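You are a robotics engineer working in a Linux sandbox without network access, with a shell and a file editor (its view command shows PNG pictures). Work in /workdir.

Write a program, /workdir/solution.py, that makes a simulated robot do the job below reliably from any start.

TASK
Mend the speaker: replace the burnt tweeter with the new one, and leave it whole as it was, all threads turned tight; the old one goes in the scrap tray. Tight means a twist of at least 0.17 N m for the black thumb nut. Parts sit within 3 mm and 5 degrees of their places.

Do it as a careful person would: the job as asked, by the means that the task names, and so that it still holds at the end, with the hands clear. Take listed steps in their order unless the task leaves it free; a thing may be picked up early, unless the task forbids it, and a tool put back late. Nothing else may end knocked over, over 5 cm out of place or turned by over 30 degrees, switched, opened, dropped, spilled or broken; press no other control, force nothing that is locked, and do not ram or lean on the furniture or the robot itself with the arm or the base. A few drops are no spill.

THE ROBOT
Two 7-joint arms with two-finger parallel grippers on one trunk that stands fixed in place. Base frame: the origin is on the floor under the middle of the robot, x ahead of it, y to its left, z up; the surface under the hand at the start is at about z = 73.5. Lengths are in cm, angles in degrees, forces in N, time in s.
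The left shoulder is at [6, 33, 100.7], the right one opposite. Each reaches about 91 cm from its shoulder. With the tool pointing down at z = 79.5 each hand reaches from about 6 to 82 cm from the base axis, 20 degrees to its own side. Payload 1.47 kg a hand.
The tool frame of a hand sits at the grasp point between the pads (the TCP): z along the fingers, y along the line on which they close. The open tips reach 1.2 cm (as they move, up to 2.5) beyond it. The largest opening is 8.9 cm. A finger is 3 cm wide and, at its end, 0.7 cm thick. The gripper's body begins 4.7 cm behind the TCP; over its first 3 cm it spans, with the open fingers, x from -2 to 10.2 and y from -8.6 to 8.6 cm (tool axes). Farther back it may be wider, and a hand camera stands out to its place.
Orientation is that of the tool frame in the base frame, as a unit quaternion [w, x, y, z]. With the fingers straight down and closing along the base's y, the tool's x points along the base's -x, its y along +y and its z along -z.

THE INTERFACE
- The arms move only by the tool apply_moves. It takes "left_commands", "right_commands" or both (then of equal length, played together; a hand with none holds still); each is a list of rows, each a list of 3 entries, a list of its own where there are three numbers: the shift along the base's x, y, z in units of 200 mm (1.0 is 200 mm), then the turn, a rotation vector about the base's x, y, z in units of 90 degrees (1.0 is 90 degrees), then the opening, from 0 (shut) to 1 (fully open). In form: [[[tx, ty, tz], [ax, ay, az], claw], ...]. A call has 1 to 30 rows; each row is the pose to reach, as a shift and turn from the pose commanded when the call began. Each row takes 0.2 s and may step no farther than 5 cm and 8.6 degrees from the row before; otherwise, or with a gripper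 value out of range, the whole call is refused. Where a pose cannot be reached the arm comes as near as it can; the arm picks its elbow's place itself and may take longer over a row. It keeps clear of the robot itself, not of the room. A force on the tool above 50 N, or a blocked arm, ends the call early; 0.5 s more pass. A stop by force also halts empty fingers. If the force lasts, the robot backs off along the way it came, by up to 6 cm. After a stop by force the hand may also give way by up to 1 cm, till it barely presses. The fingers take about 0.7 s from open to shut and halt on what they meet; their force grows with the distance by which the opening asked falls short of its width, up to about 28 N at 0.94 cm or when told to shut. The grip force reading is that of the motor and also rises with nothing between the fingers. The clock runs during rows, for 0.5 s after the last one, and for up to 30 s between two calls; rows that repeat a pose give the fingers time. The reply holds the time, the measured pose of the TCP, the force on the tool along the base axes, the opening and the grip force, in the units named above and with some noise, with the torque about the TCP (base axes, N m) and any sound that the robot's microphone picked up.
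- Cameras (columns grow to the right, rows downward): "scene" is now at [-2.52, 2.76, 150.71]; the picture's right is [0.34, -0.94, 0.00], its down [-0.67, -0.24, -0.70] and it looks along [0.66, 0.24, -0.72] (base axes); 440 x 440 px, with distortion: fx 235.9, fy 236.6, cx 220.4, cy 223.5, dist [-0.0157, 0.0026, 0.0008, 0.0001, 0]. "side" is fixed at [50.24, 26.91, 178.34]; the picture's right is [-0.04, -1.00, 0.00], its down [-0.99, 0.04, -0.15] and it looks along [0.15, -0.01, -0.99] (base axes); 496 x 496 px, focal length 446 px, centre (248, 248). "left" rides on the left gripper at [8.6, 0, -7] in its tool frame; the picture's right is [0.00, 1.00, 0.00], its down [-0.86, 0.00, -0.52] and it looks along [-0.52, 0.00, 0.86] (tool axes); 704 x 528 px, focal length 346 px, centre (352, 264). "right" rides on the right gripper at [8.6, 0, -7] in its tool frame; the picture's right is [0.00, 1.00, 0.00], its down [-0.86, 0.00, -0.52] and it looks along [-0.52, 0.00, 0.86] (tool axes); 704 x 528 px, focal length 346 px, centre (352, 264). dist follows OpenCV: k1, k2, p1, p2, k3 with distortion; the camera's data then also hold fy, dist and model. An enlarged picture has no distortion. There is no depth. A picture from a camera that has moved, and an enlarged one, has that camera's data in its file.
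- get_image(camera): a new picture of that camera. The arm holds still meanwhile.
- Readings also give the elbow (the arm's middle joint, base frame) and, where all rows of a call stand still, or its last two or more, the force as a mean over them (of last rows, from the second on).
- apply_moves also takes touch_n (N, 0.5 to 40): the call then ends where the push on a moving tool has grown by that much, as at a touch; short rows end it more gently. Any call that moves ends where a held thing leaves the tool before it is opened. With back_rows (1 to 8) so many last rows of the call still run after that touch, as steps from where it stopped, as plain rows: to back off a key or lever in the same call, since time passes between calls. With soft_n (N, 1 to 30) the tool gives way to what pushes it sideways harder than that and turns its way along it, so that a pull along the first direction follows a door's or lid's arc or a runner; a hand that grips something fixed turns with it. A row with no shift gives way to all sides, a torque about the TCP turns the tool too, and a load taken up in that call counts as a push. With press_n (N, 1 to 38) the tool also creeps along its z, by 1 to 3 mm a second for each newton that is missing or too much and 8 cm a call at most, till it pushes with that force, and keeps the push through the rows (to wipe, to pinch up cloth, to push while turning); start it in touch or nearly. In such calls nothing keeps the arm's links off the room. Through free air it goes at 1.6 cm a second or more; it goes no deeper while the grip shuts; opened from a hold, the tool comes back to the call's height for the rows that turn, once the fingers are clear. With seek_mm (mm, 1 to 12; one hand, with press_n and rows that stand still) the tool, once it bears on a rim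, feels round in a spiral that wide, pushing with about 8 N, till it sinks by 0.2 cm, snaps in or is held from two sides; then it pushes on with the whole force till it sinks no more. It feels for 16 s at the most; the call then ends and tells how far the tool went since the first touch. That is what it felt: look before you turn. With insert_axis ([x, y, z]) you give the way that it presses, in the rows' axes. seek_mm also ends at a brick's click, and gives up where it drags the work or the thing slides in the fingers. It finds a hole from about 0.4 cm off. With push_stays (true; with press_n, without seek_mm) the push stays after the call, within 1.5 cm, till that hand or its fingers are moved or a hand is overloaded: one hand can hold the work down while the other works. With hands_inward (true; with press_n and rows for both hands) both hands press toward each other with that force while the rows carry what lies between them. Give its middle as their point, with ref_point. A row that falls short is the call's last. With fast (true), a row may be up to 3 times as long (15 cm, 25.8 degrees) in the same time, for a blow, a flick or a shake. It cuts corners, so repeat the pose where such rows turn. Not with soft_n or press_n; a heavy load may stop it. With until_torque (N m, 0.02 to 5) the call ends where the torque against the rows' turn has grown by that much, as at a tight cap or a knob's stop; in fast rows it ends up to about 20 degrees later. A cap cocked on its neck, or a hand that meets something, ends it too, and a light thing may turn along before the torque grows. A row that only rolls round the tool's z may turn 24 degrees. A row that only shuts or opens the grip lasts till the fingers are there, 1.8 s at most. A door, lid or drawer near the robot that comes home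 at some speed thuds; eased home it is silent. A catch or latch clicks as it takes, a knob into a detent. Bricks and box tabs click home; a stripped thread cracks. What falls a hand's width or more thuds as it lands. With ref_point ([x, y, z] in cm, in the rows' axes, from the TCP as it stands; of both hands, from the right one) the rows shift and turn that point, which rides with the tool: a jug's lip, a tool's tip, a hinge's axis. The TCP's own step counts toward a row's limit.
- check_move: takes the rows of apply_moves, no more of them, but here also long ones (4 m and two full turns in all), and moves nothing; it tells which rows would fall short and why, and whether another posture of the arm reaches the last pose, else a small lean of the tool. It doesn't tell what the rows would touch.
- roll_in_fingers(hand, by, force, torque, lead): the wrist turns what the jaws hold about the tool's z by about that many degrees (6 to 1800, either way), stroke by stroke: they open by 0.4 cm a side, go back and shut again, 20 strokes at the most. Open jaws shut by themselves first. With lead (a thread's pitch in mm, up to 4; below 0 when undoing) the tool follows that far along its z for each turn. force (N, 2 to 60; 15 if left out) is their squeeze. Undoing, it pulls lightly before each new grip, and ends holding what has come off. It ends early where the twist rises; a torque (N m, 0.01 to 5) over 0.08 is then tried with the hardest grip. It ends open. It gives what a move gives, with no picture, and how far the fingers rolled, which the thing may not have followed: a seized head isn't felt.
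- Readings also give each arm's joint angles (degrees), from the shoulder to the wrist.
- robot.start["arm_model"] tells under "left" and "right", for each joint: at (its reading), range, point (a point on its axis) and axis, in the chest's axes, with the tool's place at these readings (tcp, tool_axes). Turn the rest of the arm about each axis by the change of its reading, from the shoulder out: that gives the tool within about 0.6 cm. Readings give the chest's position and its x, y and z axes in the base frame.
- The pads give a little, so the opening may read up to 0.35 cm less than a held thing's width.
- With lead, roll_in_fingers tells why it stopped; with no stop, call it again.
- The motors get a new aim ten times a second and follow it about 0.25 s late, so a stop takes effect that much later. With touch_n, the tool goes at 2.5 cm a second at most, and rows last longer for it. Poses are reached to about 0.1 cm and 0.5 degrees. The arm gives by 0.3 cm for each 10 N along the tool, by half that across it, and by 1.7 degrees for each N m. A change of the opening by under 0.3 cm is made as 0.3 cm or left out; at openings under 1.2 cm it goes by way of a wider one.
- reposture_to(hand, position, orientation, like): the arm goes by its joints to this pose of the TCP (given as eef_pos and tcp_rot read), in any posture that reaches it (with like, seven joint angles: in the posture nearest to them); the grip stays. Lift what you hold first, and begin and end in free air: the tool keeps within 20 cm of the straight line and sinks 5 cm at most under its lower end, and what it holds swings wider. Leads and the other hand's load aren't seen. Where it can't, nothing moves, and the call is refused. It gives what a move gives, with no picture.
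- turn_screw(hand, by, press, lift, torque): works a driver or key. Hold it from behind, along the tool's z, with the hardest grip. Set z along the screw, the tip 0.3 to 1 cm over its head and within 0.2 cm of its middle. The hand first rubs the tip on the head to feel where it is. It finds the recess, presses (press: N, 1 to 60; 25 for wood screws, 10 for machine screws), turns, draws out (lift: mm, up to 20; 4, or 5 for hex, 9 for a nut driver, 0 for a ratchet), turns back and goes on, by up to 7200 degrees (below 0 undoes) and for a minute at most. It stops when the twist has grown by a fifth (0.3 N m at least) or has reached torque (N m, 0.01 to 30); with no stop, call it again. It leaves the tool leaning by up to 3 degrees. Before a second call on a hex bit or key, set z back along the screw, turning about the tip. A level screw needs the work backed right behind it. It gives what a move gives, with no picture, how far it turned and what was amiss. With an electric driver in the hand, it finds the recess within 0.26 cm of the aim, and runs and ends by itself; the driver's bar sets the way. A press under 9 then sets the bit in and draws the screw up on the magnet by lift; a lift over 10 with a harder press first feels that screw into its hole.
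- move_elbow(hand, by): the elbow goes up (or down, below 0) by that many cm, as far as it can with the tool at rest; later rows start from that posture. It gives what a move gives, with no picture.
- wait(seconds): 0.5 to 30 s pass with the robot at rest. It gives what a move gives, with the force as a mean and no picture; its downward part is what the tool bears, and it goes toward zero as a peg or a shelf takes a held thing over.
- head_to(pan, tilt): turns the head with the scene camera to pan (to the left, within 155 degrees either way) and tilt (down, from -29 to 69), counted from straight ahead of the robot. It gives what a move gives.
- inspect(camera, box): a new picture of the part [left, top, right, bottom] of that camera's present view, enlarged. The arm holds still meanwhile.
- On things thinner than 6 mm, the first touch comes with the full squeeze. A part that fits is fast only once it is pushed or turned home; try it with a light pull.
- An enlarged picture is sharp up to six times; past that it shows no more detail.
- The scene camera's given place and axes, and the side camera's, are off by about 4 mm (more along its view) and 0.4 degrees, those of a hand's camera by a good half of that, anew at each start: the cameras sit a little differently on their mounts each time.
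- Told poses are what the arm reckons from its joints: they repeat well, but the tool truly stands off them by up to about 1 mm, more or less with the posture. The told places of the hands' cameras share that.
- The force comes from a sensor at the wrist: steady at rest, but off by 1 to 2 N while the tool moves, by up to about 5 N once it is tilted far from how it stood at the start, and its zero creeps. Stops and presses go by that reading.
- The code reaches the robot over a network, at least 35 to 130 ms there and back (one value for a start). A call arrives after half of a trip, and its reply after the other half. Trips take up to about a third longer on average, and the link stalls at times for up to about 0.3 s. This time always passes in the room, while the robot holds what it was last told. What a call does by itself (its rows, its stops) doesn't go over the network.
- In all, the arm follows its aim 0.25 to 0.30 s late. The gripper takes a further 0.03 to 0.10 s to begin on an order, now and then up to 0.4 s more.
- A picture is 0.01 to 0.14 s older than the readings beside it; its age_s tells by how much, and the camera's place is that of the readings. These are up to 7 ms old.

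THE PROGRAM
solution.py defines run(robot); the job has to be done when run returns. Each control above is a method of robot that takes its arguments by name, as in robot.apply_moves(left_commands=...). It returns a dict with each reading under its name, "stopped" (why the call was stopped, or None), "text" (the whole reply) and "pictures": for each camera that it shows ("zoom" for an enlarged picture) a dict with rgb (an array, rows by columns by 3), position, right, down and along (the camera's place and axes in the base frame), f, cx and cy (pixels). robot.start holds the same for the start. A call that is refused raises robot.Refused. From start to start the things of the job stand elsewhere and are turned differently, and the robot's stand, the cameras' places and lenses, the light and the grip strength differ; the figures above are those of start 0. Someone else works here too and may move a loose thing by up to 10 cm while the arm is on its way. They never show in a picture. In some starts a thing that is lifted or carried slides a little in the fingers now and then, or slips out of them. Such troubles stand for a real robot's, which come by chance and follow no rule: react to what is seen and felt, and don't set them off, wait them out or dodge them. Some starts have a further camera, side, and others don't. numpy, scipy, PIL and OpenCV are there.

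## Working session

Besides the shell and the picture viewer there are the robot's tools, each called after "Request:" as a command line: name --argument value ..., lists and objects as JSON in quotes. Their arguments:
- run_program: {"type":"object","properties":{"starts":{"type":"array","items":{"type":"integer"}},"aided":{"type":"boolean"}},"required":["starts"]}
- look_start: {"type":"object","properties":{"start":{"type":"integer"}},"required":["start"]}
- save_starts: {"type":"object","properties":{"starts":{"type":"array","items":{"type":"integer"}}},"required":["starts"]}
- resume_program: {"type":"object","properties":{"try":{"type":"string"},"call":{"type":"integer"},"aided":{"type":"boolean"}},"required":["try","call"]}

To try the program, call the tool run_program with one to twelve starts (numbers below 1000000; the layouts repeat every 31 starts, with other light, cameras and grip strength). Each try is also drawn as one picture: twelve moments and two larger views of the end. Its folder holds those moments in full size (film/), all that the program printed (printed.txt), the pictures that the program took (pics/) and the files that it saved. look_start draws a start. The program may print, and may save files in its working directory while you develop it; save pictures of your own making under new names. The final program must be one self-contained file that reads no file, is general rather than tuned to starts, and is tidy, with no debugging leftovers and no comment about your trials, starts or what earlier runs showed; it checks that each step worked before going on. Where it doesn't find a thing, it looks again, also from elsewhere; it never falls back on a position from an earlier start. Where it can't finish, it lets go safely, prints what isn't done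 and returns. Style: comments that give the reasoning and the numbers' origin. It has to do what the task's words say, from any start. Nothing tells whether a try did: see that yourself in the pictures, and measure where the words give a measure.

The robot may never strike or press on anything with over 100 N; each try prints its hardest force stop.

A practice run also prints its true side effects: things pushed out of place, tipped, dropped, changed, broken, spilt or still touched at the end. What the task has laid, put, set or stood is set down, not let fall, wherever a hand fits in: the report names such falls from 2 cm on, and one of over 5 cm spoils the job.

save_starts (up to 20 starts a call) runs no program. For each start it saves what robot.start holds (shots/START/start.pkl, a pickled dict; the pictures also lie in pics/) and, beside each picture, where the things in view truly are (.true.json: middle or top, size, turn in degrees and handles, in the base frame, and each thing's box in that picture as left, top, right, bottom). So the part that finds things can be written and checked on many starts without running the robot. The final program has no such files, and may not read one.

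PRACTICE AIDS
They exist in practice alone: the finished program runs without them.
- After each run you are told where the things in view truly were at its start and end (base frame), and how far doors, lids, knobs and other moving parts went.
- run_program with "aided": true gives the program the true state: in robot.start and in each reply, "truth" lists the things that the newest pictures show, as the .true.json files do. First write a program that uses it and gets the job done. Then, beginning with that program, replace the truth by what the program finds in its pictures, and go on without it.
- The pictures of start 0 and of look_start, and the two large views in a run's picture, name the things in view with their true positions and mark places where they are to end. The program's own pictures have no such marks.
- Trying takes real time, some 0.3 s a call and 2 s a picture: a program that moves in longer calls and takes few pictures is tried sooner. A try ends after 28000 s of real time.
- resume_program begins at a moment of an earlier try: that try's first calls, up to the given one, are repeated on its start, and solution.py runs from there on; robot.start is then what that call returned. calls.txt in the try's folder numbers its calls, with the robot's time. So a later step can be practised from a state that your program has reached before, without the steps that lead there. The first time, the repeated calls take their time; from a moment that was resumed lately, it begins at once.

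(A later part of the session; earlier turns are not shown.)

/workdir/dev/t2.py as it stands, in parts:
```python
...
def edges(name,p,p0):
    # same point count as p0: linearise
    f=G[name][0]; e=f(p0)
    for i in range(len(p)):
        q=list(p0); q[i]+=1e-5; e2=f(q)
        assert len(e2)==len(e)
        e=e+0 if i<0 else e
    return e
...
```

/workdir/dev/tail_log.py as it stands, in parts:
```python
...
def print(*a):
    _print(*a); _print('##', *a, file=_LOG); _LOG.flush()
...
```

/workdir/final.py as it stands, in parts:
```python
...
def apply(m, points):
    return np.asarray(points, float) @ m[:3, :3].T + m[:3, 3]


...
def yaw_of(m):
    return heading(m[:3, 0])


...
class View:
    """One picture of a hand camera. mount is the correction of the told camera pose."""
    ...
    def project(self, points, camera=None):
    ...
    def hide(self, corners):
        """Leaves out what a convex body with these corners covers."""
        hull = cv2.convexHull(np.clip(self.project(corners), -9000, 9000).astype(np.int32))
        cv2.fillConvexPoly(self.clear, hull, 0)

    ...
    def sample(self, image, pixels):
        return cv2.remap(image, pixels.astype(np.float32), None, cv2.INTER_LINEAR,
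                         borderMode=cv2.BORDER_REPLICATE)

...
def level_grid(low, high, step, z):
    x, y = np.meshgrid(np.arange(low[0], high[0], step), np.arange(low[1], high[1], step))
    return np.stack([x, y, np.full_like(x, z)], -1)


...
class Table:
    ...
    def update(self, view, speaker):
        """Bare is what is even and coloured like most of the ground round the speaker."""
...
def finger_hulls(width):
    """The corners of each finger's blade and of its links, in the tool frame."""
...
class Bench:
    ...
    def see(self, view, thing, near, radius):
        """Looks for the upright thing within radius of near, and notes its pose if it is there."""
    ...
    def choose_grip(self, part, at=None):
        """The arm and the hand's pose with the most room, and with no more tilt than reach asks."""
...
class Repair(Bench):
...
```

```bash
        self.close_on(arm, self.plate, self.speaker.at @ inverse(before) @ grip)
        arm.follow(shifted(arm.aim, by), 0.5, touch_n=30)
        arm.set_claw(self.plate.claw)
        arm.rise(5)
        self.note(self.speaker, shifted(self.speaker.at, by))
        if not self.see_again(arm.look(), self.speaker):
            self.hunt(self.speaker)

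    def beyond_reach(self):
        """By how much the far stud is too far off for an upright hand."""
        hand = hand_pose(self.stud(self.nuts[1], NUT_START + 5), 0)
        return gap(hand[:3, 3], self.left.within_reach(hand)[:3, 3])

    def draw_speaker_near(self):
        """Only an upright hand can turn a nut, so the far one must be within its reach."""
        for _ in range(3):
            lack = self.beyond_reach()
            if lack == 0:
                return
            if self.home is None:
                self.home = self.speaker.at
            inward = self.left.bearing(self.stud(self.nuts[1], 0)) + 180

            def way(turn):
                # 1 cm more, as the arm gives by about half of that under the drag.
                return upright(STILL, inward + turn)[:3, 0] * (lack + 1) / np.cos(np.radians(turn))

            def cost(turn):
                gaps = [self.speaker.level_distance(thing.corners(thing.at) - way(turn)).min()
                        for thing in (self.tray, self.new)]
                return np.linalg.norm(way(turn)) + 10 * max(2 - min(gaps), 0)

            self.slide_speaker(way(min(range(-45, 46, 15), key=cost)))
        raise Setback("the speaker doesn't come near enough")

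    def put_speaker_back(self):
        for _ in range(3):
            if self.home is None or gap(self.home[:3, 3], self.speaker.place) < 1:
                return
            self.slide_speaker(self.home[:3, 3] - self.speaker.place)
        raise Setback("the speaker doesn't slide back")

    def roll(self, by, claw, **options):
        """Sets the claw, then rolls the wrist; shut fingers follow the thread's lead."""
        count = int(np.ceil(abs(by) / 24))
        lead = 0 if claw else PITCH / 360
        turns = [0, *np.linspace(by / count, by, count), by]
        return self.left.play([((0, 0, lead * turn), (0, 0, turn), claw) for turn in turns], **options)

    def is_on_thread(self):
        """A light pull: 0.25 cm gives about 4 N against a thread, and none on a free nut."""
        arm = self.left
        arm.play([(STILL, STILL, 0.0)] * 2)
        before = arm["contact_force"][2]
        arm.play([((0, 0, 0.3), STILL, 0.0)] * 3)
        holds = arm["contact_force"][2] < min(before, 0) - 1.5 or arm["contact_force"][2] < -3
        if holds:
            arm.play([((0, 0, -0.3), STILL, 0.0)])
        return holds

    def unscrew(self, nut):
        arm, grip = self.approach(nut)
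        x, y, _ = self.stud(nut, 0)
        grip = hand_pose((x, y, grip[2, 3]), arm.bearing((x, y)) - STROKE / 2)
        self.close_on(arm, nut, grip)
        for _ in range(16):  # the thread takes about six turns
            self.roll(STROKE, 0.0)
            if not self.is_on_thread():
                break
            self.roll(-STROKE, nut.claw)
        else:
            raise Setback(f"the {nut.name} doesn't come off")
        self.threaded.discard(nut)
        arm.load, arm.held = nut, pose((0, 0, nut.grip), (180, 0, 0))
        if not arm.follow(shifted(arm.aim, (0, 0, 1.2)), 0.3, touch_n=8):
            self.threaded.add(nut)
            arm.release()
            raise Setback(f"the {nut.name} still hangs on its stud")

    def take_off_nut(self, nut):
        if nut in self.threaded:
            self.draw_speaker_near()
            self.unscrew(nut)
        self.set_aside(self.pick_up(nut))

    def take_off_plate(self):
        self.set_aside(self.pick_up(self.plate))

    def scrap_burnt_tweeter(self):
        arm = self.pick_up(self.burnt)
        for _ in range(3):
            point = self.tray.place + (0, 0, TRAY_Z - TABLE_Z - self.burnt.low[2])
            hand = self.hand_for(arm, point, arm.bearing(point))
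            self.travel(arm, arm.within_reach(shifted(hand, (0, 0, 10))))
            if not self.see_again(self.check_hold(arm), self.tray):
                self.set_aside(arm)
                self.hunt(self.tray)
                raise Setback("the scrap tray isn't where it was")
            if gap(point, self.tray.place) < 1:
                break
        hand = self.hand_for(arm, point, arm.bearing(point))
        arm.follow(shifted(hand, (0, 0, 1)), 0.5, touch_n=6)
        if self.lower(arm, hand, 0.8) > 0.6:
            raise Setback("the burnt tweeter doesn't get down into the tray")
        arm.release()
        arm.rise(7)
        view = arm.look()
        self.see_again(view, self.tray)
        if not (self.see(view, self.burnt, point, 4) and self.tray.covers(self.burnt.place)):
            raise Setback("the burnt tweeter isn't in the tray")

    def line_up(self, part, goal, hover):
        """Brings the part over its place on the speaker, both measured in the same view.

        goal() gives that place and the hand's facing. Returns the hand's pose with it home.
        """
        arm = self.left
        for _ in range(4):
            hand = self.hand_for(arm, *goal())
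            self.travel(arm, arm.within_reach(shifted(hand, (0, 0, hover))))
            if not self.see_again(self.check_hold(arm), self.speaker):
                self.set_aside(arm)
                self.hunt(self.speaker)
                raise Setback("the speaker isn't where it was")
            hand = self.hand_for(arm, *goal())
            # Near its goal the arm's own errors are the same as there, and drop out.
            if gap(hand[:3, 3], arm.aim[:3, 3]) < 0.6:
                return hand
        raise Setback(f"the {part.name} can't be brought over its place")

    def check_seated(self, part):
        """Sees that the part sits well within the 3 mm and 5 degrees that the task allows."""
        self.left.rise(4.5)
        view = self.left.look()
        if not (self.see_again(view, self.speaker) and self.see(view, part, self.speaker.place, 1.5)):
            raise Setback(f"the {part.name} isn't in its place")
        at = fit(view, part.edges, part.at, ANY if part.period else ANY_BUT_TURN)[0]
        off = inverse(self.speaker.at) @ at
        if (gap(off[:3, 3], STILL) > 0.25 or off[2, 3] > 0.4 or lean_of(off) > 4
                or part.period and abs(wrap(yaw_of(off), 180)) > 3):
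            raise Setback(f"the {part.name} sits askew")

    def fit_new_tweeter(self):
        # In its hole the flange lies too low for tilted fingers, so a tweeter that only a tilted
        # hand or the right one reaches is first stood nearer.
        for _ in range(3):
            arm = self.pick_up(self.new)
            if arm is self.left and lean_of(arm.held) > 172:
                break
            self.set_aside(arm)
        else:
            raise Setback("the new tweeter can't be brought within the left hand's reach")

        def goal():
            return self.speaker.place, heading(self.stud(self.nuts[1], 0) - self.speaker.place)

        if self.lower(arm, self.line_up(self.new, goal, 4.8), 2.4) > 0.4:
            raise Setback("the new tweeter doesn't go into its hole")
        arm.release()
        self.check_seated(self.new)

    def fit_plate(self):
        arm = self.pick_up(self.plate)

        def goal():
            along = heading(self.stud(self.nuts[1], 0) - self.speaker.place)
            return self.speaker.place, along + wrap(yaw_of(inverse(arm.held)), 180)

        if self.lower(arm, self.line_up(self.plate, goal, 3.6), 2.7) > 0.4:
            raise Setback("the face plate doesn't go down over the studs")
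        arm.release()
        self.check_seated(self.plate)

    def start_nut(self, nut):
        arm = self.pick_up(nut)

        def goal():
            point = self.stud(nut, NUT_START)
            return point, arm.bearing(point) + 45

        hand = self.line_up(nut, goal, 1.8)
        if self.lower(arm, hand, 0.7) > 0.45:
            raise Setback(f"the {nut.name} doesn't get down on its stud")
        # The first third of a turn goes round the stud, wherever the nut sits in the fingers.
        for _ in range(3):
            about = upright(self.stud(nut, 0))
            arm.follow(about @ upright((0, 0, -0.04), -50) @ inverse(about) @ arm.aim, 1.0)
        if not self.is_on_thread():
            raise Setback(f"the {nut.name} didn't take the thread")
        arm.release()
        self.threaded.add(nut)
        nut.at = upright(self.stud(nut, NUT_START))

    def tighten(self, nut):
        """Turns on in small steps while reading the twist; True if it is tight."""
        arm, twists = self.left, []
        arm.set_claw(nut.claw)
        point = self.stud(nut, NUT_SEAT + nut.grip)
        arm.move(hand_pose(point, arm.bearing(point) + 45))
        idle = arm["ft_torque"][2]
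        for _ in range(9):
            self.roll(-8, 0.0)
            twists.append(arm["ft_torque"][2] - idle)
        arm.set_claw(nut.claw)
        print("twists", np.round(twists, 2))
        # The reading chatters as the pads slip over the knurls, so one high value isn't enough.
        return sorted(twists)[-3] >= TIGHT

    def screw_on(self, nut):
        arm = self.left
        if nut not in self.threaded:
            self.draw_speaker_near()
            self.start_nut(nut)
        arm.set_claw(nut.claw)
        height = nut.place[2] - SPEAKER_Z
        for _ in range(16):
            point = self.stud(nut, height + nut.grip)
            start = hand_pose(point, arm.bearing(point) + STROKE / 2)
            back = arm.twist(start) - arm.twist(arm.aim)
            if gap(arm.aim[:3, 3], point) < 0.5 and back > 24:
                self.roll(back, nut.claw)
            self.travel(arm, start)
            free = self.roll(-STROKE, 0.0, until_torque=0.12)
            height = max(height - PITCH * STROKE / 360, NUT_SEAT)
            nut.at = upright(self.stud(nut, height))
            if not free and self.tighten(nut):
                arm.rise(4)
                return
        raise Setback(f"the {nut.name} doesn't get tight")

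    def steps(self):
        near, far = self.nuts
        return [("find the speaker, the tray and the new tweeter", self.survey),
                ("measure the speaker", self.study_speaker),
                ("take off the near nut", lambda: self.take_off_nut(near)),
                ("take off the far nut", lambda: self.take_off_nut(far)),
                ("take off the face plate", self.take_off_plate),
                ("put the burnt tweeter in the scrap tray", self.scrap_burnt_tweeter),
                ("put the new tweeter in", self.fit_new_tweeter),
                ("put the face plate back", self.fit_plate),
                ("screw the far nut tight", lambda: self.screw_on(far)),
                ("screw the near nut tight", lambda: self.screw_on(near)),
                ("slide the speaker back", self.put_speaker_back)]

    def back_off(self):
        """Straight up out of whatever the hands are among, with any load still in them."""
        for arm in (self.left, self.right):
            if not arm.load and arm.claw < 0.4:
                arm.set_claw(0.44)
            if arm.pose[2, 3] < CLEAR_Z + 3:
                arm.rise(4, 1.0)


def run(robot):
    repair = Repair(robot)
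    steps = repair.steps()
    for number, (what, step) in enumerate(steps):
        for attempt in range(6):
            try:
                if attempt:
                    repair.back_off()
                step()
                print(f"Done: {what}.")
                break
            except (Setback, robot.Refused) as trouble:
                print(f"Trouble: {trouble}.")
        else:
            print("Not done:", "; ".join(what for what, _ in steps[number:]))
            return
    repair.left.rise(15, 4.0)
E
cat > dev/tail_log.py <<'E'


# ---- development log
np.set_printoptions(precision=2, suppress=True, linewidth=200)
_run = run
_LOG = open('log.txt', 'w')
_print = print
def print(*a):
    _print(*a); _print('##', *a, file=_LOG); _LOG.flush()
def log(*a):
    _print(*a, file=_LOG); _LOG.flush()
class _Rob:
    def __init__(s, r): s.r = r; s.start = r.start; s.Refused = r.Refused; s.n = 0; s.truth = []; s.k = 0; s.last = r.start
    def __getattr__(s, name):
        def f(**kw):
            import inspect as I, pickle
            s.n += 1
            r = getattr(s.r, name)(**kw)
            who = '<'.join(x.function for x in I.stack(0)[1:7] if x.function not in ('play', '<lambda>', 'run', '<module>', 'f'))
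            if name in ('get_image', 'inspect'):
                s.truth = r.get('truth', []); s.k += 1
                pic = dict(list(r['pictures'].values())[0]); pic['jpg'] = cv2.imencode('.png', np.asarray(pic.pop('rgb')))[1]
                pickle.dump(dict(pic=pic, truth=s.truth, last={k: v for k, v in s.last.items() if k != 'pictures'}, cam=kw['camera'], tag=who), open(f'q{s.n:04d}.pkl', 'wb'))
                log(s.n, name, who)
            else:
                s.last = r
                h = kw.get('hand') or ('left' if 'left_commands' in kw else 'right')
                extra = [l[:150] for l in r['text'].split('\n') if not l.startswith(('left_', 'right_', 'chest', 'head', 'clock')) and 'joints allow' not in l]
                w, *xyz = r[h + '_tcp_rot']; m = Rotation.from_quat([*xyz, w]).as_matrix()
                log(s.n, f"t{r['clock']}", who, h[0], r[h + '_eef_pos'], f"f{heading(m[:,0]):.1f} l{np.degrees(np.arccos(min(1,-m[2,2]))):.1f}", 'F', r[h + '_contact_force'], 'T', r[h + '_ft_torque'][2], 'w', r[h + '_width'], 'g', r[h + '_grip_force'], *extra)
            return r
        return f
_see, _fit, _cal, _hold = Bench.see, fit, calibrate, Bench.check_hold
_fits = []
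def fit(*a, **k):
    r = _fit(*a, **k); _fits.append(round(r[1], 2)); return r
def see(self, view, thing, near, radius):
    _fits.clear(); r = _see(self, view, thing, near, radius)
    key = {'face plate': 'aluminium face plate', 'speaker': 'aluminium face plate', 'near nut': 'black thumb nut', 'far nut': 'black thumb nut'}.get(thing.name, thing.name)
    tr = [(t['centre'], t['yaw'], t['tilt']) for t in self.left.robot.truth if t['name'] == key and 'centre' in t]
    log('    see', thing.name, radius, r, *((thing.place, round(yaw_of(thing.at), 1)) if r else ()), sorted(_fits)[::-1][:4], 'TRUE', tr)
    return r
def calibrate(*a):
    r = _cal(*a); log('    cal', r[0][:3, 3], turn_of(r[0]), r[1][:3, 3], yaw_of(r[1]), r[2])
    import pickle; pickle.dump(r, open('cal.pkl', 'wb')); return r
def check_hold(self, arm):
    _fits.clear()
    try: return _hold(self, arm)
    finally: log('    held', arm.held[:3, 3], arm.held[:3, 2], _fits)
Bench.see, Bench.check_hold = see, check_hold
def run(robot):
    _run(_Rob(robot))
E
cat > build.sh <<'E'
#!/bin/bash
cd /workdir
cat dev/p0_head.py dev/p1_geom.py <(echo; echo) dev/p2_parts.py dev/p3_vision.py dev/p4_arm.py dev/p5_job.py > final.py
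if [ "$1" = final ]; then cp final.py solution.py; else cat final.py dev/tail_log.py $1 > solution.py; fi
python -m py_compile solution.py && wc -l solution.py
E
cat > dev/p0_head.py <<'E'
"""Mends the speaker: takes off the nuts and the face plate, swaps the tweeters, puts it together."""
E
chmod +x build.sh; ./build.sh; python -m pyflakes final.py 2>/dev/null | head
```

```text
{'position': array([65.72, 51.07, 86.59]), 'right': array([ 0.0013, -1.    , -0.0014]), 'down': array([-0.8582, -0.0018,  0.5132]), 'along': array([-5.132e-01,  4.000e-04, -8.582e-01]), 'f': 345.6, 'cx': 352.0, 'cy': 264.0, 'age_s': 0.043} (528, 704, 3)
{'position': array([65.72, 51.06, 86.63]), 'right': array([ 0.0013, -1.    , -0.0017]), 'down': array([-0.8585, -0.002 ,  0.5128]), 'along': array([-5.128e-01,  7.000e-04, -8.585e-01]), 'f': 1738.0, 'cx': 352.0, 'cy': -130.7, 'age_s': 0.039} (528, 704, 3)
1286 solution.py
```

```bash
cd /workdir; cat > dev/t1.py <<'E'
import sys,pickle,glob,json,time
exec(open('final.py').read())
np.set_printoptions(precision=3,suppress=True,linewidth=200)
def load(pat):
    d=pickle.load(open(sorted(glob.glob('runs/'+pat+'*'))[0],'rb'))
    if 'jpg' in d['pic']: d['pic']['rgb']=cv2.imdecode(d['pic'].pop('jpg'),1)
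    return d
def rect(v,at,z,hx,hy,res):
    g=level_grid((-hx,-hy),(hx,hy),res,z); return v.sample(v.rgb,v.project(apply(at,g)))
def draw(v,edges,at,size=300,pad=10):
    p=v.project(apply(at,edges[:,:3])); lo=p.min(0)-pad; hi=p.max(0)+pad; s=size/(hi-lo).max()
    im=cv2.warpAffine(v.rgb,np.array([[s,0,-lo[0]*s],[0,s,-lo[1]*s]]),(size,size),flags=cv2.INTER_CUBIC)
    im=np.clip((np.clip(im,0,255)/255)**0.7*255,0,255).astype(np.uint8)
    for q in (p-lo)*s: cv2.circle(im,(int(round(q[0])),int(round(q[1]))),0,(0,255,0),-1)
    return im
def sheet(ims,cols,out='pics/a.png'):
    ims=list(ims)
    while len(ims)%cols: ims.append(ims[0]*0)
    cv2.imwrite(out,np.vstack([np.hstack(ims[i:i+cols]) for i in range(0,len(ims),cols)])[...,::-1])
def tool(d):
    h=d['cam']; q=d['last'][h+'_tcp_rot']; m=np.eye(4); m[:3,:3]=Rotation.from_quat([*q[1:],q[0]]).as_matrix(); m[:3,3]=d['last'][h+'_eef_pos']; return m
class Fake:
    def __init__(s,last): s.start=last
def view_of(d,mount=np.eye(4)):
    v=View(d['pic'],mount,max(1,d['pic']['f']/691.2))
    for h in finger_hulls(d['last'][d['cam']+'_width']): v.hide(apply(tool(d),h))
    return v
def mapim(b,v):
    im=v.sample(v.rgb,v.project(b.table.grid)).astype(np.uint8); m=im.copy(); m[b.table.bare]=(0,200,0)
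    return cv2.resize(np.hstack([im,m]).transpose(1,0,2)[::-1,::-1],None,fx=2,fy=2,interpolation=cv2.INTER_NEAREST)
E
cat > dev/t6.py <<'E'
exec(open('dev/t1.py').read())
d=load('009*/p001'); b=Repair(Fake(d['last'])); v=view_of(d)
for th in (b.speaker,b.tray,b.new,b.plate,b.nuts[0],b.nuts[1],b.burnt):
    t0=time.time(); r=b.see(v,th,(66,20),42); print(th.name,r,th.at[:3,3] if r else None,yaw_of(th.at) if r else None,round(time.time()-t0,1))
ims=[]
b.table.update(v,b.speaker); ims.append(mapim(b,v))
for p in ['009*/p002','010*/p017','009*/p028']:
    v=view_of(load(p)); b.table.update(v,b.speaker); ims.append(mapim(b,v))
sheet(ims,2)
t0=time.time(); print(b.choose_grip(b.new),time.time()-t0)
E
python dev/t6.py
```

```text
speaker True [76.067 21.842 81.   ] -14.121761158638025 1.6
scrap tray True [65.856 39.591 73.5  ] 0.06330554708251351 4.6
new tweeter True [55.29   0.746 75.3  ] 0.0 1.5
face plate True [76.077 21.819 81.   ] 165.96797876527623 10.8
near nut True [71.473 22.877 82.4  ] 0.0 0.9
far nut False None None 0.9
burnt tweeter False None None 1.1
(<__main__.Arm object at 0x7fd47d0f2e40>, array([[ 0.707, -0.707, -0.   , 55.29 ],
       [-0.707, -0.707, -0.   ,  0.746],
       [ 0.   ,  0.   , -1.   , 77.85 ],
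       [ 0.   ,  0.   ,  0.   ,  1.   ]])) 0.08489322662353516
```

View /workdir/pics/a.png

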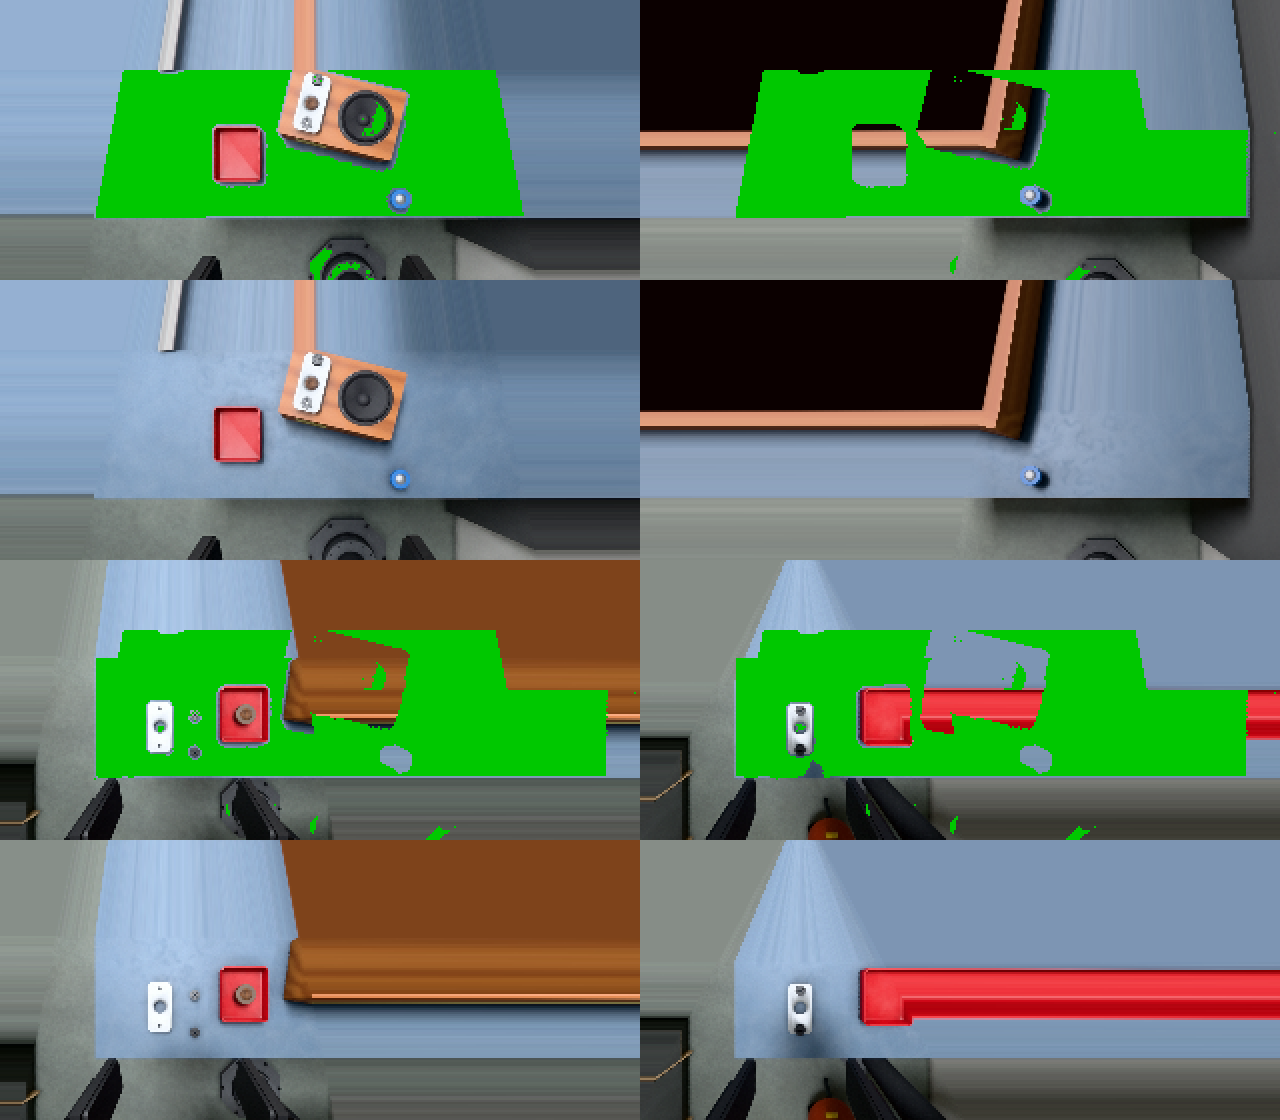

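Request:
run_program --starts '[30,1]' --aided true

```text
start 30: the program ran to its end; ended at 326 s after 177 calls; force stops 0; side effects: tr plate is still touched; picture: runs/012_start30/film.png
truly, at the start (base frame, cm): cherry wall speaker middle [74.5, 15.0, 78.3], turned -104.0 degrees; new tweeter middle [55.3, 0.4, 75.1], turned 95.0 degrees; aluminium face plate middle [76.1, 21.6, 81.7], turned -104.0 degrees; black thumb nut middle [71.7, 22.7, 83.1], turned -104.0 degrees; black thumb nut middle [80.5, 20.5, 83.1], turned -104.0 degrees; burnt tweeter middle [76.1, 21.6, 80.8], turned -104.0 degrees; scrap top [66.0, 39.5, 73.9], turned -90.0 degrees; scrap tray middle [66.0, 39.5, 74.7], turned -90.0 degrees
truly, at the end (base frame, cm): cherry wall speaker middle [70.1, 16.3, 78.3], turned -98.0 degrees; new tweeter middle [55.3, 0.4, 75.1], turned 95.0 degrees; aluminium face plate middle [64.0, 64.4, 87.2], turned -61.0 degrees; black thumb nut middle [67.1, 51.4, 74.2], turned 44.0 degrees; black thumb nut middle [57.0, -8.7, 74.2], turned -8.0 degrees; burnt tweeter middle [71.2, 23.1, 80.8], turned -99.0 degrees; scrap top [66.0, 39.5, 73.9], turned -90.0 degrees; scrap tray middle [66.0, 39.5, 74.7], turned -90.0 degrees; leaflet middle [98.6, 39.5, 86.8], turned -83.0 degrees
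Done: find the speaker, the tray and the new tweeter.
Done: measure the speaker.
Done: take off the near nut.
Done: take off the far nut.
Trouble: there is no bare place for the face plate.
Trouble: there is no bare place for the face plate.
Trouble: there is no bare place for the face plate.
Trouble: there is no bare place for the face plate.
Trouble: there is no bare place for the face plate.
Trouble: there is no bare place for the face plate.
Not done: take off the face plate; put the burnt tweeter in the scrap tray; put the new tweeter in; put the face plate back; screw the far nut tight; screw the near nut tight; slide the speaker back

start 1: the program ran to its end; ended at 350 s after 188 calls; force stops 0; side effects: tr plate is still touched; picture: runs/012_start1/film.png
truly, at the start (base frame, cm): cherry wall speaker middle [67.3, 21.6, 78.3], turned -40.0 degrees; new tweeter middle [57.4, 1.5, 75.1], turned 39.0 degrees; aluminium face plate middle [62.1, 26.0, 81.7], turned -40.0 degrees; black thumb nut middle [59.2, 22.5, 83.1], turned -40.0 degrees; black thumb nut middle [65.0, 29.4, 83.1], turned -40.0 degrees; burnt tweeter middle [62.1, 26.0, 80.8], turned -40.0 degrees; scrap top [66.0, 44.5, 73.9], turned -90.0 degrees; scrap tray middle [66.0, 44.5, 74.7], turned -90.0 degrees
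truly, at the end (base frame, cm): cherry wall speaker middle [67.2, 21.6, 78.3], turned -41.0 degrees; new tweeter middle [57.4, 1.5, 75.1], turned 39.0 degrees; aluminium face plate middle [67.1, -2.2, 87.2], turned -120.0 degrees; black thumb nut middle [58.7, -7.1, 74.2], turned 55.0 degrees; black thumb nut middle [65.2, 56.4, 74.2], turned 97.0 degrees; burnt tweeter middle [62.0, 26.1, 80.8], turned -40.0 degrees; scrap top [66.0, 44.5, 73.9], turned -90.0 degrees; leaflet middle [98.6, -7.0, 86.8], turned 90.0 degrees
Done: find the speaker, the tray and the new tweeter.
Trouble: the speaker isn't where it was.
Trouble: the speaker isn't where it was.
Done: measure the speaker.
Done: take off the near nut.
Done: take off the far nut.
Trouble: there is no bare place for the face plate.
Trouble: there is no bare place for the face plate.
Trouble: there is no bare place for the face plate.
Trouble: there is no bare place for the face plate.
Trouble: there is no bare place for the face plate.
Trouble: there is no bare place for the face plate.
Not done: take off the face plate; put the burnt tweeter in the scrap tray; put the new tweeter in; put the face plate back; screw the far nut tight; screw the near nut tight; slide the speaker back
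```

```bash
cd /workdir; cut -c1-220 runs/012_start30/log.txt | awk 'NR<=75 || (NR>150)' | head -190
```

```text
1 t3.0 unfold<survey<_run_code r [44.04, -39.6, 106.01] f-0.3 l10.1 F [0.5, -0.1, 0.1] T 0.01 w 8.88 g 0.0
2 t7.0 unfold<survey<_run_code l [60.44, 21.24, 116.01] f-12.0 l20.0 F [-0.1, -1.1, 0.3] T 0.07 w 8.88 g 0.1
3 t8.0 follow<move<travel<look_out<survey l [60.45, 21.14, 115.9] f-12.6 l20.0 F [0.1, -1.0, 0.3] T 0.07 w 8.88 g 0.0
4 get_image look<look_out<survey
    see speaker 42 True [76.11 21.84 81.  ] -14.1 [0.99, 0.74, 0.59] TRUE [([76.1, 21.6, 81.7], -104.0, 0)]
    see scrap tray 42 True [65.87 39.58 73.5 ] -0.0 [0.96, 0.83, 0.64] TRUE []
    see new tweeter 42 True [55.33  0.72 75.3 ] 0.0 [0.91, 0.9, 0.9, 0.9] TRUE [([55.3, 0.4, 75.1], 95.0, 0)]
5 t18.4 follow<move<travel<look_out<survey l [58.54, 50.28, 105.98] f18.3 l19.7 F [-0.2, -0.5, 0.8] T 0.03 w 8.88 g 0.0
6 get_image look<look_out<survey
    see speaker 42 False [0.24, 0.22, 0.17] TRUE [([76.1, 21.6, 81.7], -104.0, 0)]
## Done: find the speaker, the tray and the new tweeter.
7 t20.5 set_claw<study_speaker l [58.56, 50.23, 106.0] f18.3 l19.7 F [0.0, -0.5, 0.7] T 0.03 w 8.88 g 0.0
8 t25.0 follow<move<travel<study_speaker l [74.56, 22.05, 92.98] f-99.0 l0.2 F [0.2, 0.1, -0.1] T 0.01 w 8.88 g 0.1
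9 get_image look<study_speaker<_run_code
    see speaker 1.5 True [76.2  21.83 81.  ] -14.1 [0.99] TRUE [([76.1, 21.6, 81.7], -104.0, 0)]
10 t28.5 follow<move<travel<study_speaker l [72.96, 22.31, 98.13] f-8.8 l0.3 F [0.0, 0.0, 0.1] T 0.01 w 8.88 g 0.1
11 get_image look<study_speaker<_run_code
    see speaker 1.5 True [76.08 21.79 81.  ] -14.2 [0.88] TRUE [([76.1, 21.6, 81.7], -104.0, 0)]
12 t32.0 follow<move<travel<study_speaker l [74.58, 22.13, 93.01] f80.9 l0.2 F [0.4, 0.0, -0.1] T 0.0 w 8.88 g 0.1
13 get_image look<study_speaker<_run_code
    see speaker 1.5 True [76.18 21.58 81.  ] -14.1 [0.99] TRUE [([76.1, 21.6, 81.7], -104.0, 0)]
14 t35.6 follow<move<travel<study_speaker l [75.32, 21.97, 90.06] f-8.9 l0.3 F [0.0, -0.3, -0.1] T -0.01 w 8.88 g 0.0
15 get_image look<study_speaker<_run_code
    see speaker 1.5 True [76.06 21.71 81.  ] -14.0 [0.8] TRUE [([76.1, 21.6, 81.7], -104.0, 0)]
    cal [-0.04 -0.09 -0.09] [ 0.03 -0.01  0.56] [76.19 21.7  81.  ] -14.597403777443098 0.23995290811685177
## Done: measure the speaker.
16 t37.1 set_claw<slide_speaker<draw_speaker_near<take_off_nut l [75.32, 21.94, 90.01] f-8.9 l0.1 F [0.0, 0.0, 0.2] T 0.01 w 7.59 g 0.0
17 t38.1 follow<move<travel<slide_speaker<draw_speaker_near l [74.17, 22.16, 87.46] f-14.7 l0.1 F [0.1, -0.2, -0.2] T 0.01 w 7.59 g 0.0
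18 get_image look<slide_speaker<draw_speaker_near<take_off_nut
    see speaker 1.5 False [0.4] TRUE [([76.1, 21.6, 81.7], -104.0, 0)]
    see speaker 13 False [0.27, 0.23, 0.23] TRUE [([76.1, 21.6, 81.7], -104.0, 0)]
19 t40.5 follow<move<travel<look_out<hunt l [70.57, 22.58, 93.98] f-9.1 l20.0 F [0.1, -0.9, 0.5] T 0.05 w 7.59 g 0.1
20 get_image look<look_out<hunt<slide_speaker<draw_speaker_near<take_off_nut
    see speaker 24.0 True [76.16 21.73 81.  ] -14.6 [0.99, 0.7, 0.17] TRUE [([76.1, 21.6, 81.7], -104.0, 0)]
21 t43.4 follow<move<close_on<slide_speaker<draw_speaker_near l [74.23, 22.26, 86.53] f-14.6 l0.0 F [0.4, -0.3, 0.1] T 0.0 w 7.59 g 0.0
22 t45.7 follow<close_on<slide_speaker<draw_speaker_near<take_off_nut l [74.25, 22.24, 83.45] f-14.6 l0.0 F [0.1, 0.1, 0.1] T 0.01 w 7.59 g 0.2
23 t47.2 set_claw<close_on<slide_speaker<draw_speaker_near<take_off_nut l [74.2, 22.1, 83.54] f-14.4 l0.2 F [-1.9, -1.9, 0.7] T 0.36 w 5.61 g 27.3
24 t50.4 follow<slide_speaker<draw_speaker_near<take_off_nut l [68.78, 23.4, 83.48] f-12.4 l0.7 F [11.6, -0.8, -0.2] T 0.88 w 5.79 g 27.7
25 t52.7 set_claw<slide_speaker<draw_speaker_near<take_off_nut l [68.7, 23.41, 83.49] f-11.6 l0.7 F [0.2, 0.0, -0.3] T 0.0 w 7.56 g 0.0 left hand out of reach, approached as far as the arm can: row 1 (row 1: the arm can'
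26 t54.1 follow<move<rise<slide_speaker<draw_speaker_near l [68.34, 23.23, 88.46] f-11.6 l0.7 F [0.3, -0.1, 0.0] T 0.01 w 7.56 g 0.0
27 get_image look<slide_speaker<draw_speaker_near<take_off_nut
    see speaker 1.5 True [71.24 23.13 81.  ] -9.1 [0.91] TRUE [([71.2, 23.0, 81.7], -99.0, 0)]
28 t55.7 set_claw<approach<unscrew<take_off_nut l [68.35, 23.23, 88.45] f-11.5 l0.6 F [0.2, -0.1, 0.2] T 0.0 w 3.84 g 0.0
29 t57.1 follow<move<travel<approach<unscrew l [66.82, 23.87, 95.17] f7.7 l0.6 F [0.2, 0.1, 0.2] T -0.01 w 3.84 g 0.0
30 get_image look<approach<unscrew<take_off_nut
    see speaker 1.5 True [71.26 23.08 81.  ] -9.2 [0.99] TRUE [([71.2, 23.0, 81.7], -99.0, 0)]
    see near nut 1.5 True [66.79 23.81 82.4 ] 0.0 [0.9, 0.65, 0.6, 0.6] TRUE [([66.7, 23.7, 83.1], -99.0, 0), ([75.6, 22.4, 83.1], -99.0, 0)]
31 t58.8 follow<move<travel<approach<unscrew l [66.77, 23.77, 88.67] f1.8 l0.2 F [0.1, 0.4, 0.0] T 0.0 w 3.84 g 0.1
32 get_image look<approach<unscrew<take_off_nut
    see speaker 1.5 True [71.25 23.1  81.  ] -9.2 [0.95] TRUE [([71.2, 23.0, 81.7], -99.0, 0)]
    see near nut 1.5 True [66.77 23.82 82.4 ] 0.0 [0.87, 0.5, 0.48, 0.47] TRUE [([66.7, 23.7, 83.1], -99.0, 0), ([75.6, 22.4, 83.1], -99.0, 0)]
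33 t63.6 follow<move<close_on<unscrew<take_off_nut l [66.85, 23.82, 88.1] f-127.5 l0.1 F [0.3, -0.1, -0.1] T 0.0 w 3.84 g 0.0
34 t65.6 follow<close_on<unscrew<take_off_nut l [66.83, 23.82, 85.17] f-127.4 l0.1 F [0.2, -0.1, 0.0] T 0.02 w 3.84 g 0.0
35 t66.9 set_claw<close_on<unscrew<take_off_nut l [66.81, 23.83, 85.19] f-127.9 l0.1 F [0.0, 0.1, 0.1] T 0.0 w 2.4 g 27.6
36 t69.9 roll<unscrew<take_off_nut l [66.78, 23.56, 85.23] f112.3 l0.3 F [-1.3, -3.4, -0.2] T -0.02 w 2.4 g 27.2
37 t70.9 is_on_thread<unscrew<take_off_nut l [66.78, 23.57, 85.23] f112.4 l0.0 F [-1.6, -3.5, -0.1] T 0.0 w 2.4 g 27.5
38 t72.2 is_on_thread<unscrew<take_off_nut l [66.78, 23.56, 85.23] f112.4 l0.2 F [0.5, -2.6, -4.5] T -0.03 w 2.4 g 27.4
39 t73.0 is_on_thread<unscrew<take_off_nut l [66.78, 23.57, 85.23] f112.4 l0.0 F [-1.0, -3.5, -0.1] T 0.01 w 2.4 g 28.2
40 t76.2 roll<unscrew<take_off_nut l [66.84, 23.82, 85.29] f-127.9 l0.1 F [0.0, 0.2, 0.0] T 0.01 w 3.87 g 0.1
41 t79.6 roll<unscrew<take_off_nut l [66.79, 23.55, 85.33] f112.2 l0.2 F [-0.5, -2.8, -0.1] T -0.01 w 2.4 g 28.0
42 t80.7 is_on_thread<unscrew<take_off_nut l [66.79, 23.55, 85.33] f112.2 l0.3 F [0.6, -2.8, -0.1] T 0.0 w 2.4 g 27.7
43 t81.9 is_on_thread<unscrew<take_off_nut l [66.79, 23.54, 85.33] f112.2 l0.3 F [1.5, -2.9, -4.4] T 0.01 w 2.4 g 27.6
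44 t82.7 is_on_thread<unscrew<take_off_nut l [66.79, 23.54, 85.33] f112.2 l0.3 F [-0.3, -2.8, 0.0] T 0.0 w 2.4 g 27.7
45 t86.0 roll<unscrew<take_off_nut l [66.81, 23.85, 85.3] f-127.7 l0.3 F [0.2, 0.2, -0.1] T -0.01 w 3.87 g 0.0
46 t89.2 roll<unscrew<take_off_nut l [66.78, 23.54, 85.34] f112.4 l0.1 F [-0.3, -2.8, 0.0] T -0.03 w 2.4 g 27.7
47 t90.2 is_on_thread<unscrew<take_off_nut l [66.77, 23.54, 85.34] f112.4 l0.3 F [-1.1, -3.4, 0.1] T -0.01 w 2.4 g 28.0
48 t91.5 is_on_thread<unscrew<take_off_nut l [66.78, 23.54, 85.34] f112.4 l0.2 F [0.6, -3.5, -4.3] T 0.0 w 2.4 g 27.9
49 t92.3 is_on_thread<unscrew<take_off_nut l [66.78, 23.54, 85.34] f112.4 l0.2 F [-1.6, -3.3, 0.1] T 0.01 w 2.4 g 27.9
50 t95.5 roll<unscrew<take_off_nut l [66.81, 23.81, 85.34] f-127.6 l0.3 F [0.3, 0.0, 0.2] T 0.01 w 3.87 g 0.1
51 t98.8 roll<unscrew<take_off_nut l [66.77, 23.56, 85.39] f112.6 l0.4 F [-1.5, -2.1, 0.1] T 0.0 w 2.4 g 28.4
52 t99.8 is_on_thread<unscrew<take_off_nut l [66.77, 23.56, 85.39] f112.3 l0.3 F [-1.9, -2.1, 0.0] T 0.04 w 2.4 g 27.9
53 t101.1 is_on_thread<unscrew<take_off_nut l [66.77, 23.56, 85.39] f112.3 l0.3 F [0.0, -2.4, -4.8] T 0.0 w 2.4 g 27.7
54 t101.9 is_on_thread<unscrew<take_off_nut l [66.77, 23.56, 85.39] f112.3 l0.3 F [-1.3, -2.6, -0.1] T 0.02 w 2.4 g 27.6
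55 t105.1 roll<unscrew<take_off_nut l [66.81, 23.82, 85.49] f-127.6 l0.4 F [0.0, -0.1, -0.2] T 0.01 w 3.87 g 0.1
56 t108.6 roll<unscrew<take_off_nut l [66.76, 23.57, 85.48] f112.3 l0.3 F [-2.1, -2.2, 0.1] T 0.0 w 2.4 g 27.6
125 t234.0 is_on_thread<unscrew<take_off_nut l [75.64, 22.34, 85.48] f111.3 l0.2 F [-3.1, -1.1, 0.6] T -0.01 w 2.4 g 28.2
126 t235.3 is_on_thread<unscrew<take_off_nut l [75.64, 22.33, 85.49] f111.3 l0.3 F [-3.1, -1.4, -2.9] T 0.0 w 2.4 g 27.9
127 t236.1 is_on_thread<unscrew<take_off_nut l [75.64, 22.34, 85.48] f111.3 l0.3 F [-3.8, -1.2, 0.8] T 0.01 w 2.4 g 28.2
128 t239.8 roll<unscrew<take_off_nut l [75.69, 22.46, 85.56] f-129.0 l0.3 F [0.2, -0.4, 0.1] T 0.0 w 3.87 g 0.1
129 t243.0 roll<unscrew<take_off_nut l [75.65, 22.29, 85.57] f111.2 l0.2 F [-2.1, -2.5, 0.0] T -0.02 w 2.4 g 27.9
130 t244.1 is_on_thread<unscrew<take_off_nut l [75.65, 22.29, 85.57] f111.3 l0.3 F [-3.4, -2.4, 0.2] T 0.0 w 2.4 g 27.5
131 t245.3 is_on_thread<unscrew<take_off_nut l [75.64, 22.29, 85.57] f111.3 l0.3 F [1.6, -2.7, -4.6] T -0.01 w 2.4 g 28.0
132 t246.1 is_on_thread<unscrew<take_off_nut l [75.65, 22.29, 85.57] f111.3 l0.3 F [-3.2, -2.3, -0.1] T 0.01 w 2.4 g 28.2
133 t249.7 roll<unscrew<take_off_nut l [75.66, 22.46, 85.58] f-128.9 l0.3 F [-0.1, 0.1, -0.3] T 0.0 w 3.87 g 0.0
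134 t253.0 roll<unscrew<take_off_nut l [75.66, 22.3, 85.64] f111.6 l0.2 F [-2.0, -2.9, -0.2] T -0.02 w 2.4 g 28.0
135 t254.0 is_on_thread<unscrew<take_off_nut l [75.66, 22.3, 85.64] f111.6 l0.2 F [-2.3, -2.8, -0.1] T -0.02 w 2.4 g 28.0
136 t255.2 is_on_thread<unscrew<take_off_nut l [75.66, 22.3, 85.64] f111.8 l0.1 F [-1.0, -3.2, -3.8] T -0.01 w 2.4 g 28.1
137 t256.1 is_on_thread<unscrew<take_off_nut l [75.66, 22.3, 85.64] f111.3 l0.2 F [-2.8, -3.0, 0.3] T 0.03 w 2.4 g 27.6
138 t259.7 roll<unscrew<take_off_nut l [75.66, 22.52, 85.67] f-128.9 l0.1 F [0.1, 0.0, -0.1] T 0.0 w 3.87 g 0.0
139 t263.2 roll<unscrew<take_off_nut l [75.64, 22.29, 85.72] f111.3 l0.2 F [-0.9, -2.9, -0.1] T 0.0 w 2.4 g 28.3
140 t264.2 is_on_thread<unscrew<take_off_nut l [75.64, 22.29, 85.72] f111.3 l0.2 F [-0.8, -2.8, 0.0] T 0.0 w 2.4 g 28.0
141 t265.4 is_on_thread<unscrew<take_off_nut l [75.64, 22.29, 85.72] f111.3 l0.2 F [3.2, -3.2, -4.1] T -0.01 w 2.4 g 28.2
142 t266.2 is_on_thread<unscrew<take_off_nut l [75.64, 22.29, 85.72] f111.3 l0.3 F [-2.1, -2.8, 0.0] T 0.0 w 2.4 g 28.4
143 t269.5 roll<unscrew<take_off_nut l [75.64, 22.47, 85.8] f-128.6 l0.2 F [0.0, -0.1, 0.0] T 0.0 w 3.87 g 0.0
144 t272.7 roll<unscrew<take_off_nut l [75.64, 22.34, 85.74] f111.3 l0.3 F [-4.9, -1.2, 0.5] T -0.01 w 2.4 g 27.9
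145 t273.7 is_on_thread<unscrew<take_off_nut l [75.64, 22.34, 85.74] f111.6 l0.3 F [-4.4, -0.9, 0.1] T -0.01 w 2.4 g 28.2
146 t275.0 is_on_thread<unscrew<take_off_nut l [75.64, 22.34, 85.74] f111.6 l0.4 F [-2.4, -1.6, -4.0] T 0.01 w 2.4 g 28.1
147 t275.8 is_on_thread<unscrew<take_off_nut l [75.64, 22.34, 85.74] f111.6 l0.4 F [-4.1, -1.3, 0.0] T 0.02 w 2.4 g 27.9
148 t279.1 roll<unscrew<take_off_nut l [75.62, 22.5, 85.8] f-128.7 l0.1 F [0.2, -0.1, 0.0] T -0.01 w 3.87 g 0.1
149 t282.6 roll<unscrew<take_off_nut l [75.64, 22.38, 85.85] f111.4 l0.3 F [-0.5, -2.3, 0.0] T -0.01 w 2.4 g 28.1
150 t283.6 is_on_thread<unscrew<take_off_nut l [75.63, 22.38, 85.85] f111.3 l0.3 F [-0.1, -2.6, 0.0] T -0.01 w 2.4 g 27.9
151 t284.8 is_on_thread<unscrew<take_off_nut l [75.7, 22.49, 86.15] f111.3 l0.1 F [-0.2, -0.1, 0.1] T 0.01 w 2.4 g 27.6
152 t286.6 follow<unscrew<take_off_nut l [75.69, 22.42, 87.36] f111.3 l0.1 F [0.0, -0.1, -0.1] T -0.01 w 2.4 g 28.1
153 t291.7 follow<move<travel<set_aside<take_off_nut l [56.95, -8.55, 87.61] f-39.3 l0.3 F [0.0, 0.0, -0.1] T 0.0 w 2.4 g 28.3
154 t292.7 follow<move<travel<set_aside<take_off_nut l [56.97, -8.52, 85.21] f-39.2 l0.2 F [0.1, 0.1, -0.3] T 0.0 w 2.4 g 28.3
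155 get_image look<check_hold<check_hold<set_aside<take_off_nut
156 inspect look_closely<check_hold<check_hold<set_aside<take_off_nut
    held [-0.01 -0.11  2.82] [-0. -0. -1.] [0.9, 0.9, 0.28]
157 t297.2 follow<set_aside<take_off_nut l [56.93, -8.62, 77.37] f-39.2 l0.2 F [0.2, 0.0, 0.1] T 0.0 w 2.4 g 27.9
158 t298.2 follow<move<lower<set_aside<take_off_nut l [56.96, -8.63, 77.17] f-39.2 l0.2 F [0.1, 0.2, -0.2] T 0.0 w 2.4 g 28.4
159 t300.9 follow<lower<set_aside<take_off_nut l [56.94, -8.62, 76.3] f-39.2 l0.2 F [0.0, 0.2, 0.2] T -0.01 w 2.4 g 28.1 stopped in row 10 (left hand): the force on the tool changed by as much as was asked; the commanded
160 t302.1 set_claw<release<set_aside<take_off_nut l [56.94, -8.63, 76.29] f-39.2 l0.2 F [0.1, 0.2, 0.0] T -0.01 w 3.87 g 0.0
161 t303.5 follow<move<rise<set_aside<take_off_nut l [56.98, -8.54, 81.3] f-39.2 l0.2 F [0.2, 0.0, -0.1] T -0.01 w 3.87 g 0.1
162 get_image look<set_aside<take_off_nut
    see far nut 2.5 True [57.1  -8.58 73.5 ] 0.0 [0.9, 0.42, 0.38] TRUE [([67.1, 51.4, 74.2], 44.0, 0), ([57.0, -8.7, 74.2], -8.0, 0)]
## Done: take off the far nut.
163 t305.0 set_claw<approach<pick_up<take_off_plate l [56.98, -8.54, 81.3] f-39.2 l0.2 F [0.3, -0.1, 0.0] T -0.01 w 7.59 g 0.1
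164 t306.2 follow<move<travel<approach<pick_up l [56.94, -8.6, 86.36] f-39.2 l0.2 F [0.1, 0.1, -0.3] T -0.01 w 7.59 g 0.1
165 t308.9 follow<move<travel<approach<pick_up l [71.23, 23.24, 93.49] f-8.9 l0.2 F [0.2, -0.3, -0.2] T -0.01 w 7.59 g 0.0
166 get_image look<approach<pick_up<take_off_plate
    see speaker 1.5 True [71.23 23.18 81.  ] -9.0 [0.99] TRUE [([71.1, 23.1, 81.7], -98.0, 0)]
    see face plate 1.5 True [71.23 23.2  81.  ] -9.0 [0.97, 0.53, 0.48] TRUE [([71.1, 23.1, 81.7], -98.0, 0)]
167 t310.4 follow<move<travel<approach<pick_up l [71.23, 23.21, 86.93] f-9.1 l0.1 F [0.2, -0.3, -0.1] T 0.0 w 7.59 g 0.1
168 get_image look<approach<pick_up<take_off_plate
    see speaker 1.5 False [0.57] TRUE [([71.1, 23.1, 81.7], -98.0, 0)]
    see speaker 13 False [0.31, 0.29, 0.2] TRUE [([71.1, 23.1, 81.7], -98.0, 0)]
    see face plate 1.5 True [71.19 23.19 81.  ] -9.0 [0.96, 0.45, 0.26] TRUE [([71.1, 23.1, 81.7], -98.0, 0)]
169 t312.5 follow<move<close_on<pick_up<take_off_plate l [71.21, 23.21, 86.45] f-9.1 l0.1 F [0.0, -0.2, 0.1] T 0.0 w 7.59 g 0.1
170 t314.7 follow<close_on<pick_up<take_off_plate l [71.21, 23.13, 83.45] f-9.1 l0.1 F [0.1, -0.1, 0.0] T -0.01 w 7.59 g 0.1
171 t316.2 set_claw<close_on<pick_up<take_off_plate l [71.2, 23.11, 83.46] f-9.1 l0.3 F [0.0, -0.1, 0.1] T 0.01 w 5.61 g 27.9
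172 t318.3 follow<pick_up<take_off_plate l [71.2, 23.15, 86.1] f-9.1 l0.3 F [0.1, 0.3, -1.9] T -0.01 w 5.61 g 27.3
173 t319.4 follow<move<travel<set_aside<take_off_plate l [71.22, 23.17, 87.29] f-9.1 l0.3 F [0.2, -0.2, -2.0] T -0.01 w 5.61 g 27.9
174 t323.1 follow<move<travel<set_aside<take_off_plate l [64.05, 64.43, 87.22] f28.2 l0.2 F [0.3, 0.0, -1.9] T -0.01 w 5.61 g 27.6
175 t324.2 follow<move<travel<set_aside<take_off_plate l [64.01, 64.41, 84.94] f28.2 l0.2 F [0.0, 0.0, -1.8] T -0.01 w 5.61 g 28.4
176 get_image look<check_hold<check_hold<set_aside<take_off_plate
    held [ 0.05 -0.11  2.47] [ 0.    0.01 -1.  ] [0.89, 0.9, 0.35]
## Trouble: there is no bare place for the face plate.
177 t326.4 follow<move<rise<back_off l [64.06, 64.4, 88.98] f28.2 l0.2 F [0.1, 0.0, -1.9] T -0.01 w 5.61 g 28.5
## Trouble: there is no bare place for the face plate.
## Trouble: there is no bare place for the face plate.
## Trouble: there is no bare place for the face plate.
## Trouble: there is no bare place for the face plate.
## Trouble: there is no bare place for the face plate.
## Not done: take off the face plate; put the burnt tweeter in the scrap tray; put the new tweeter in; put the face plate back; screw the far nut tight; screw the near nut tight; slide the speaker back
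```

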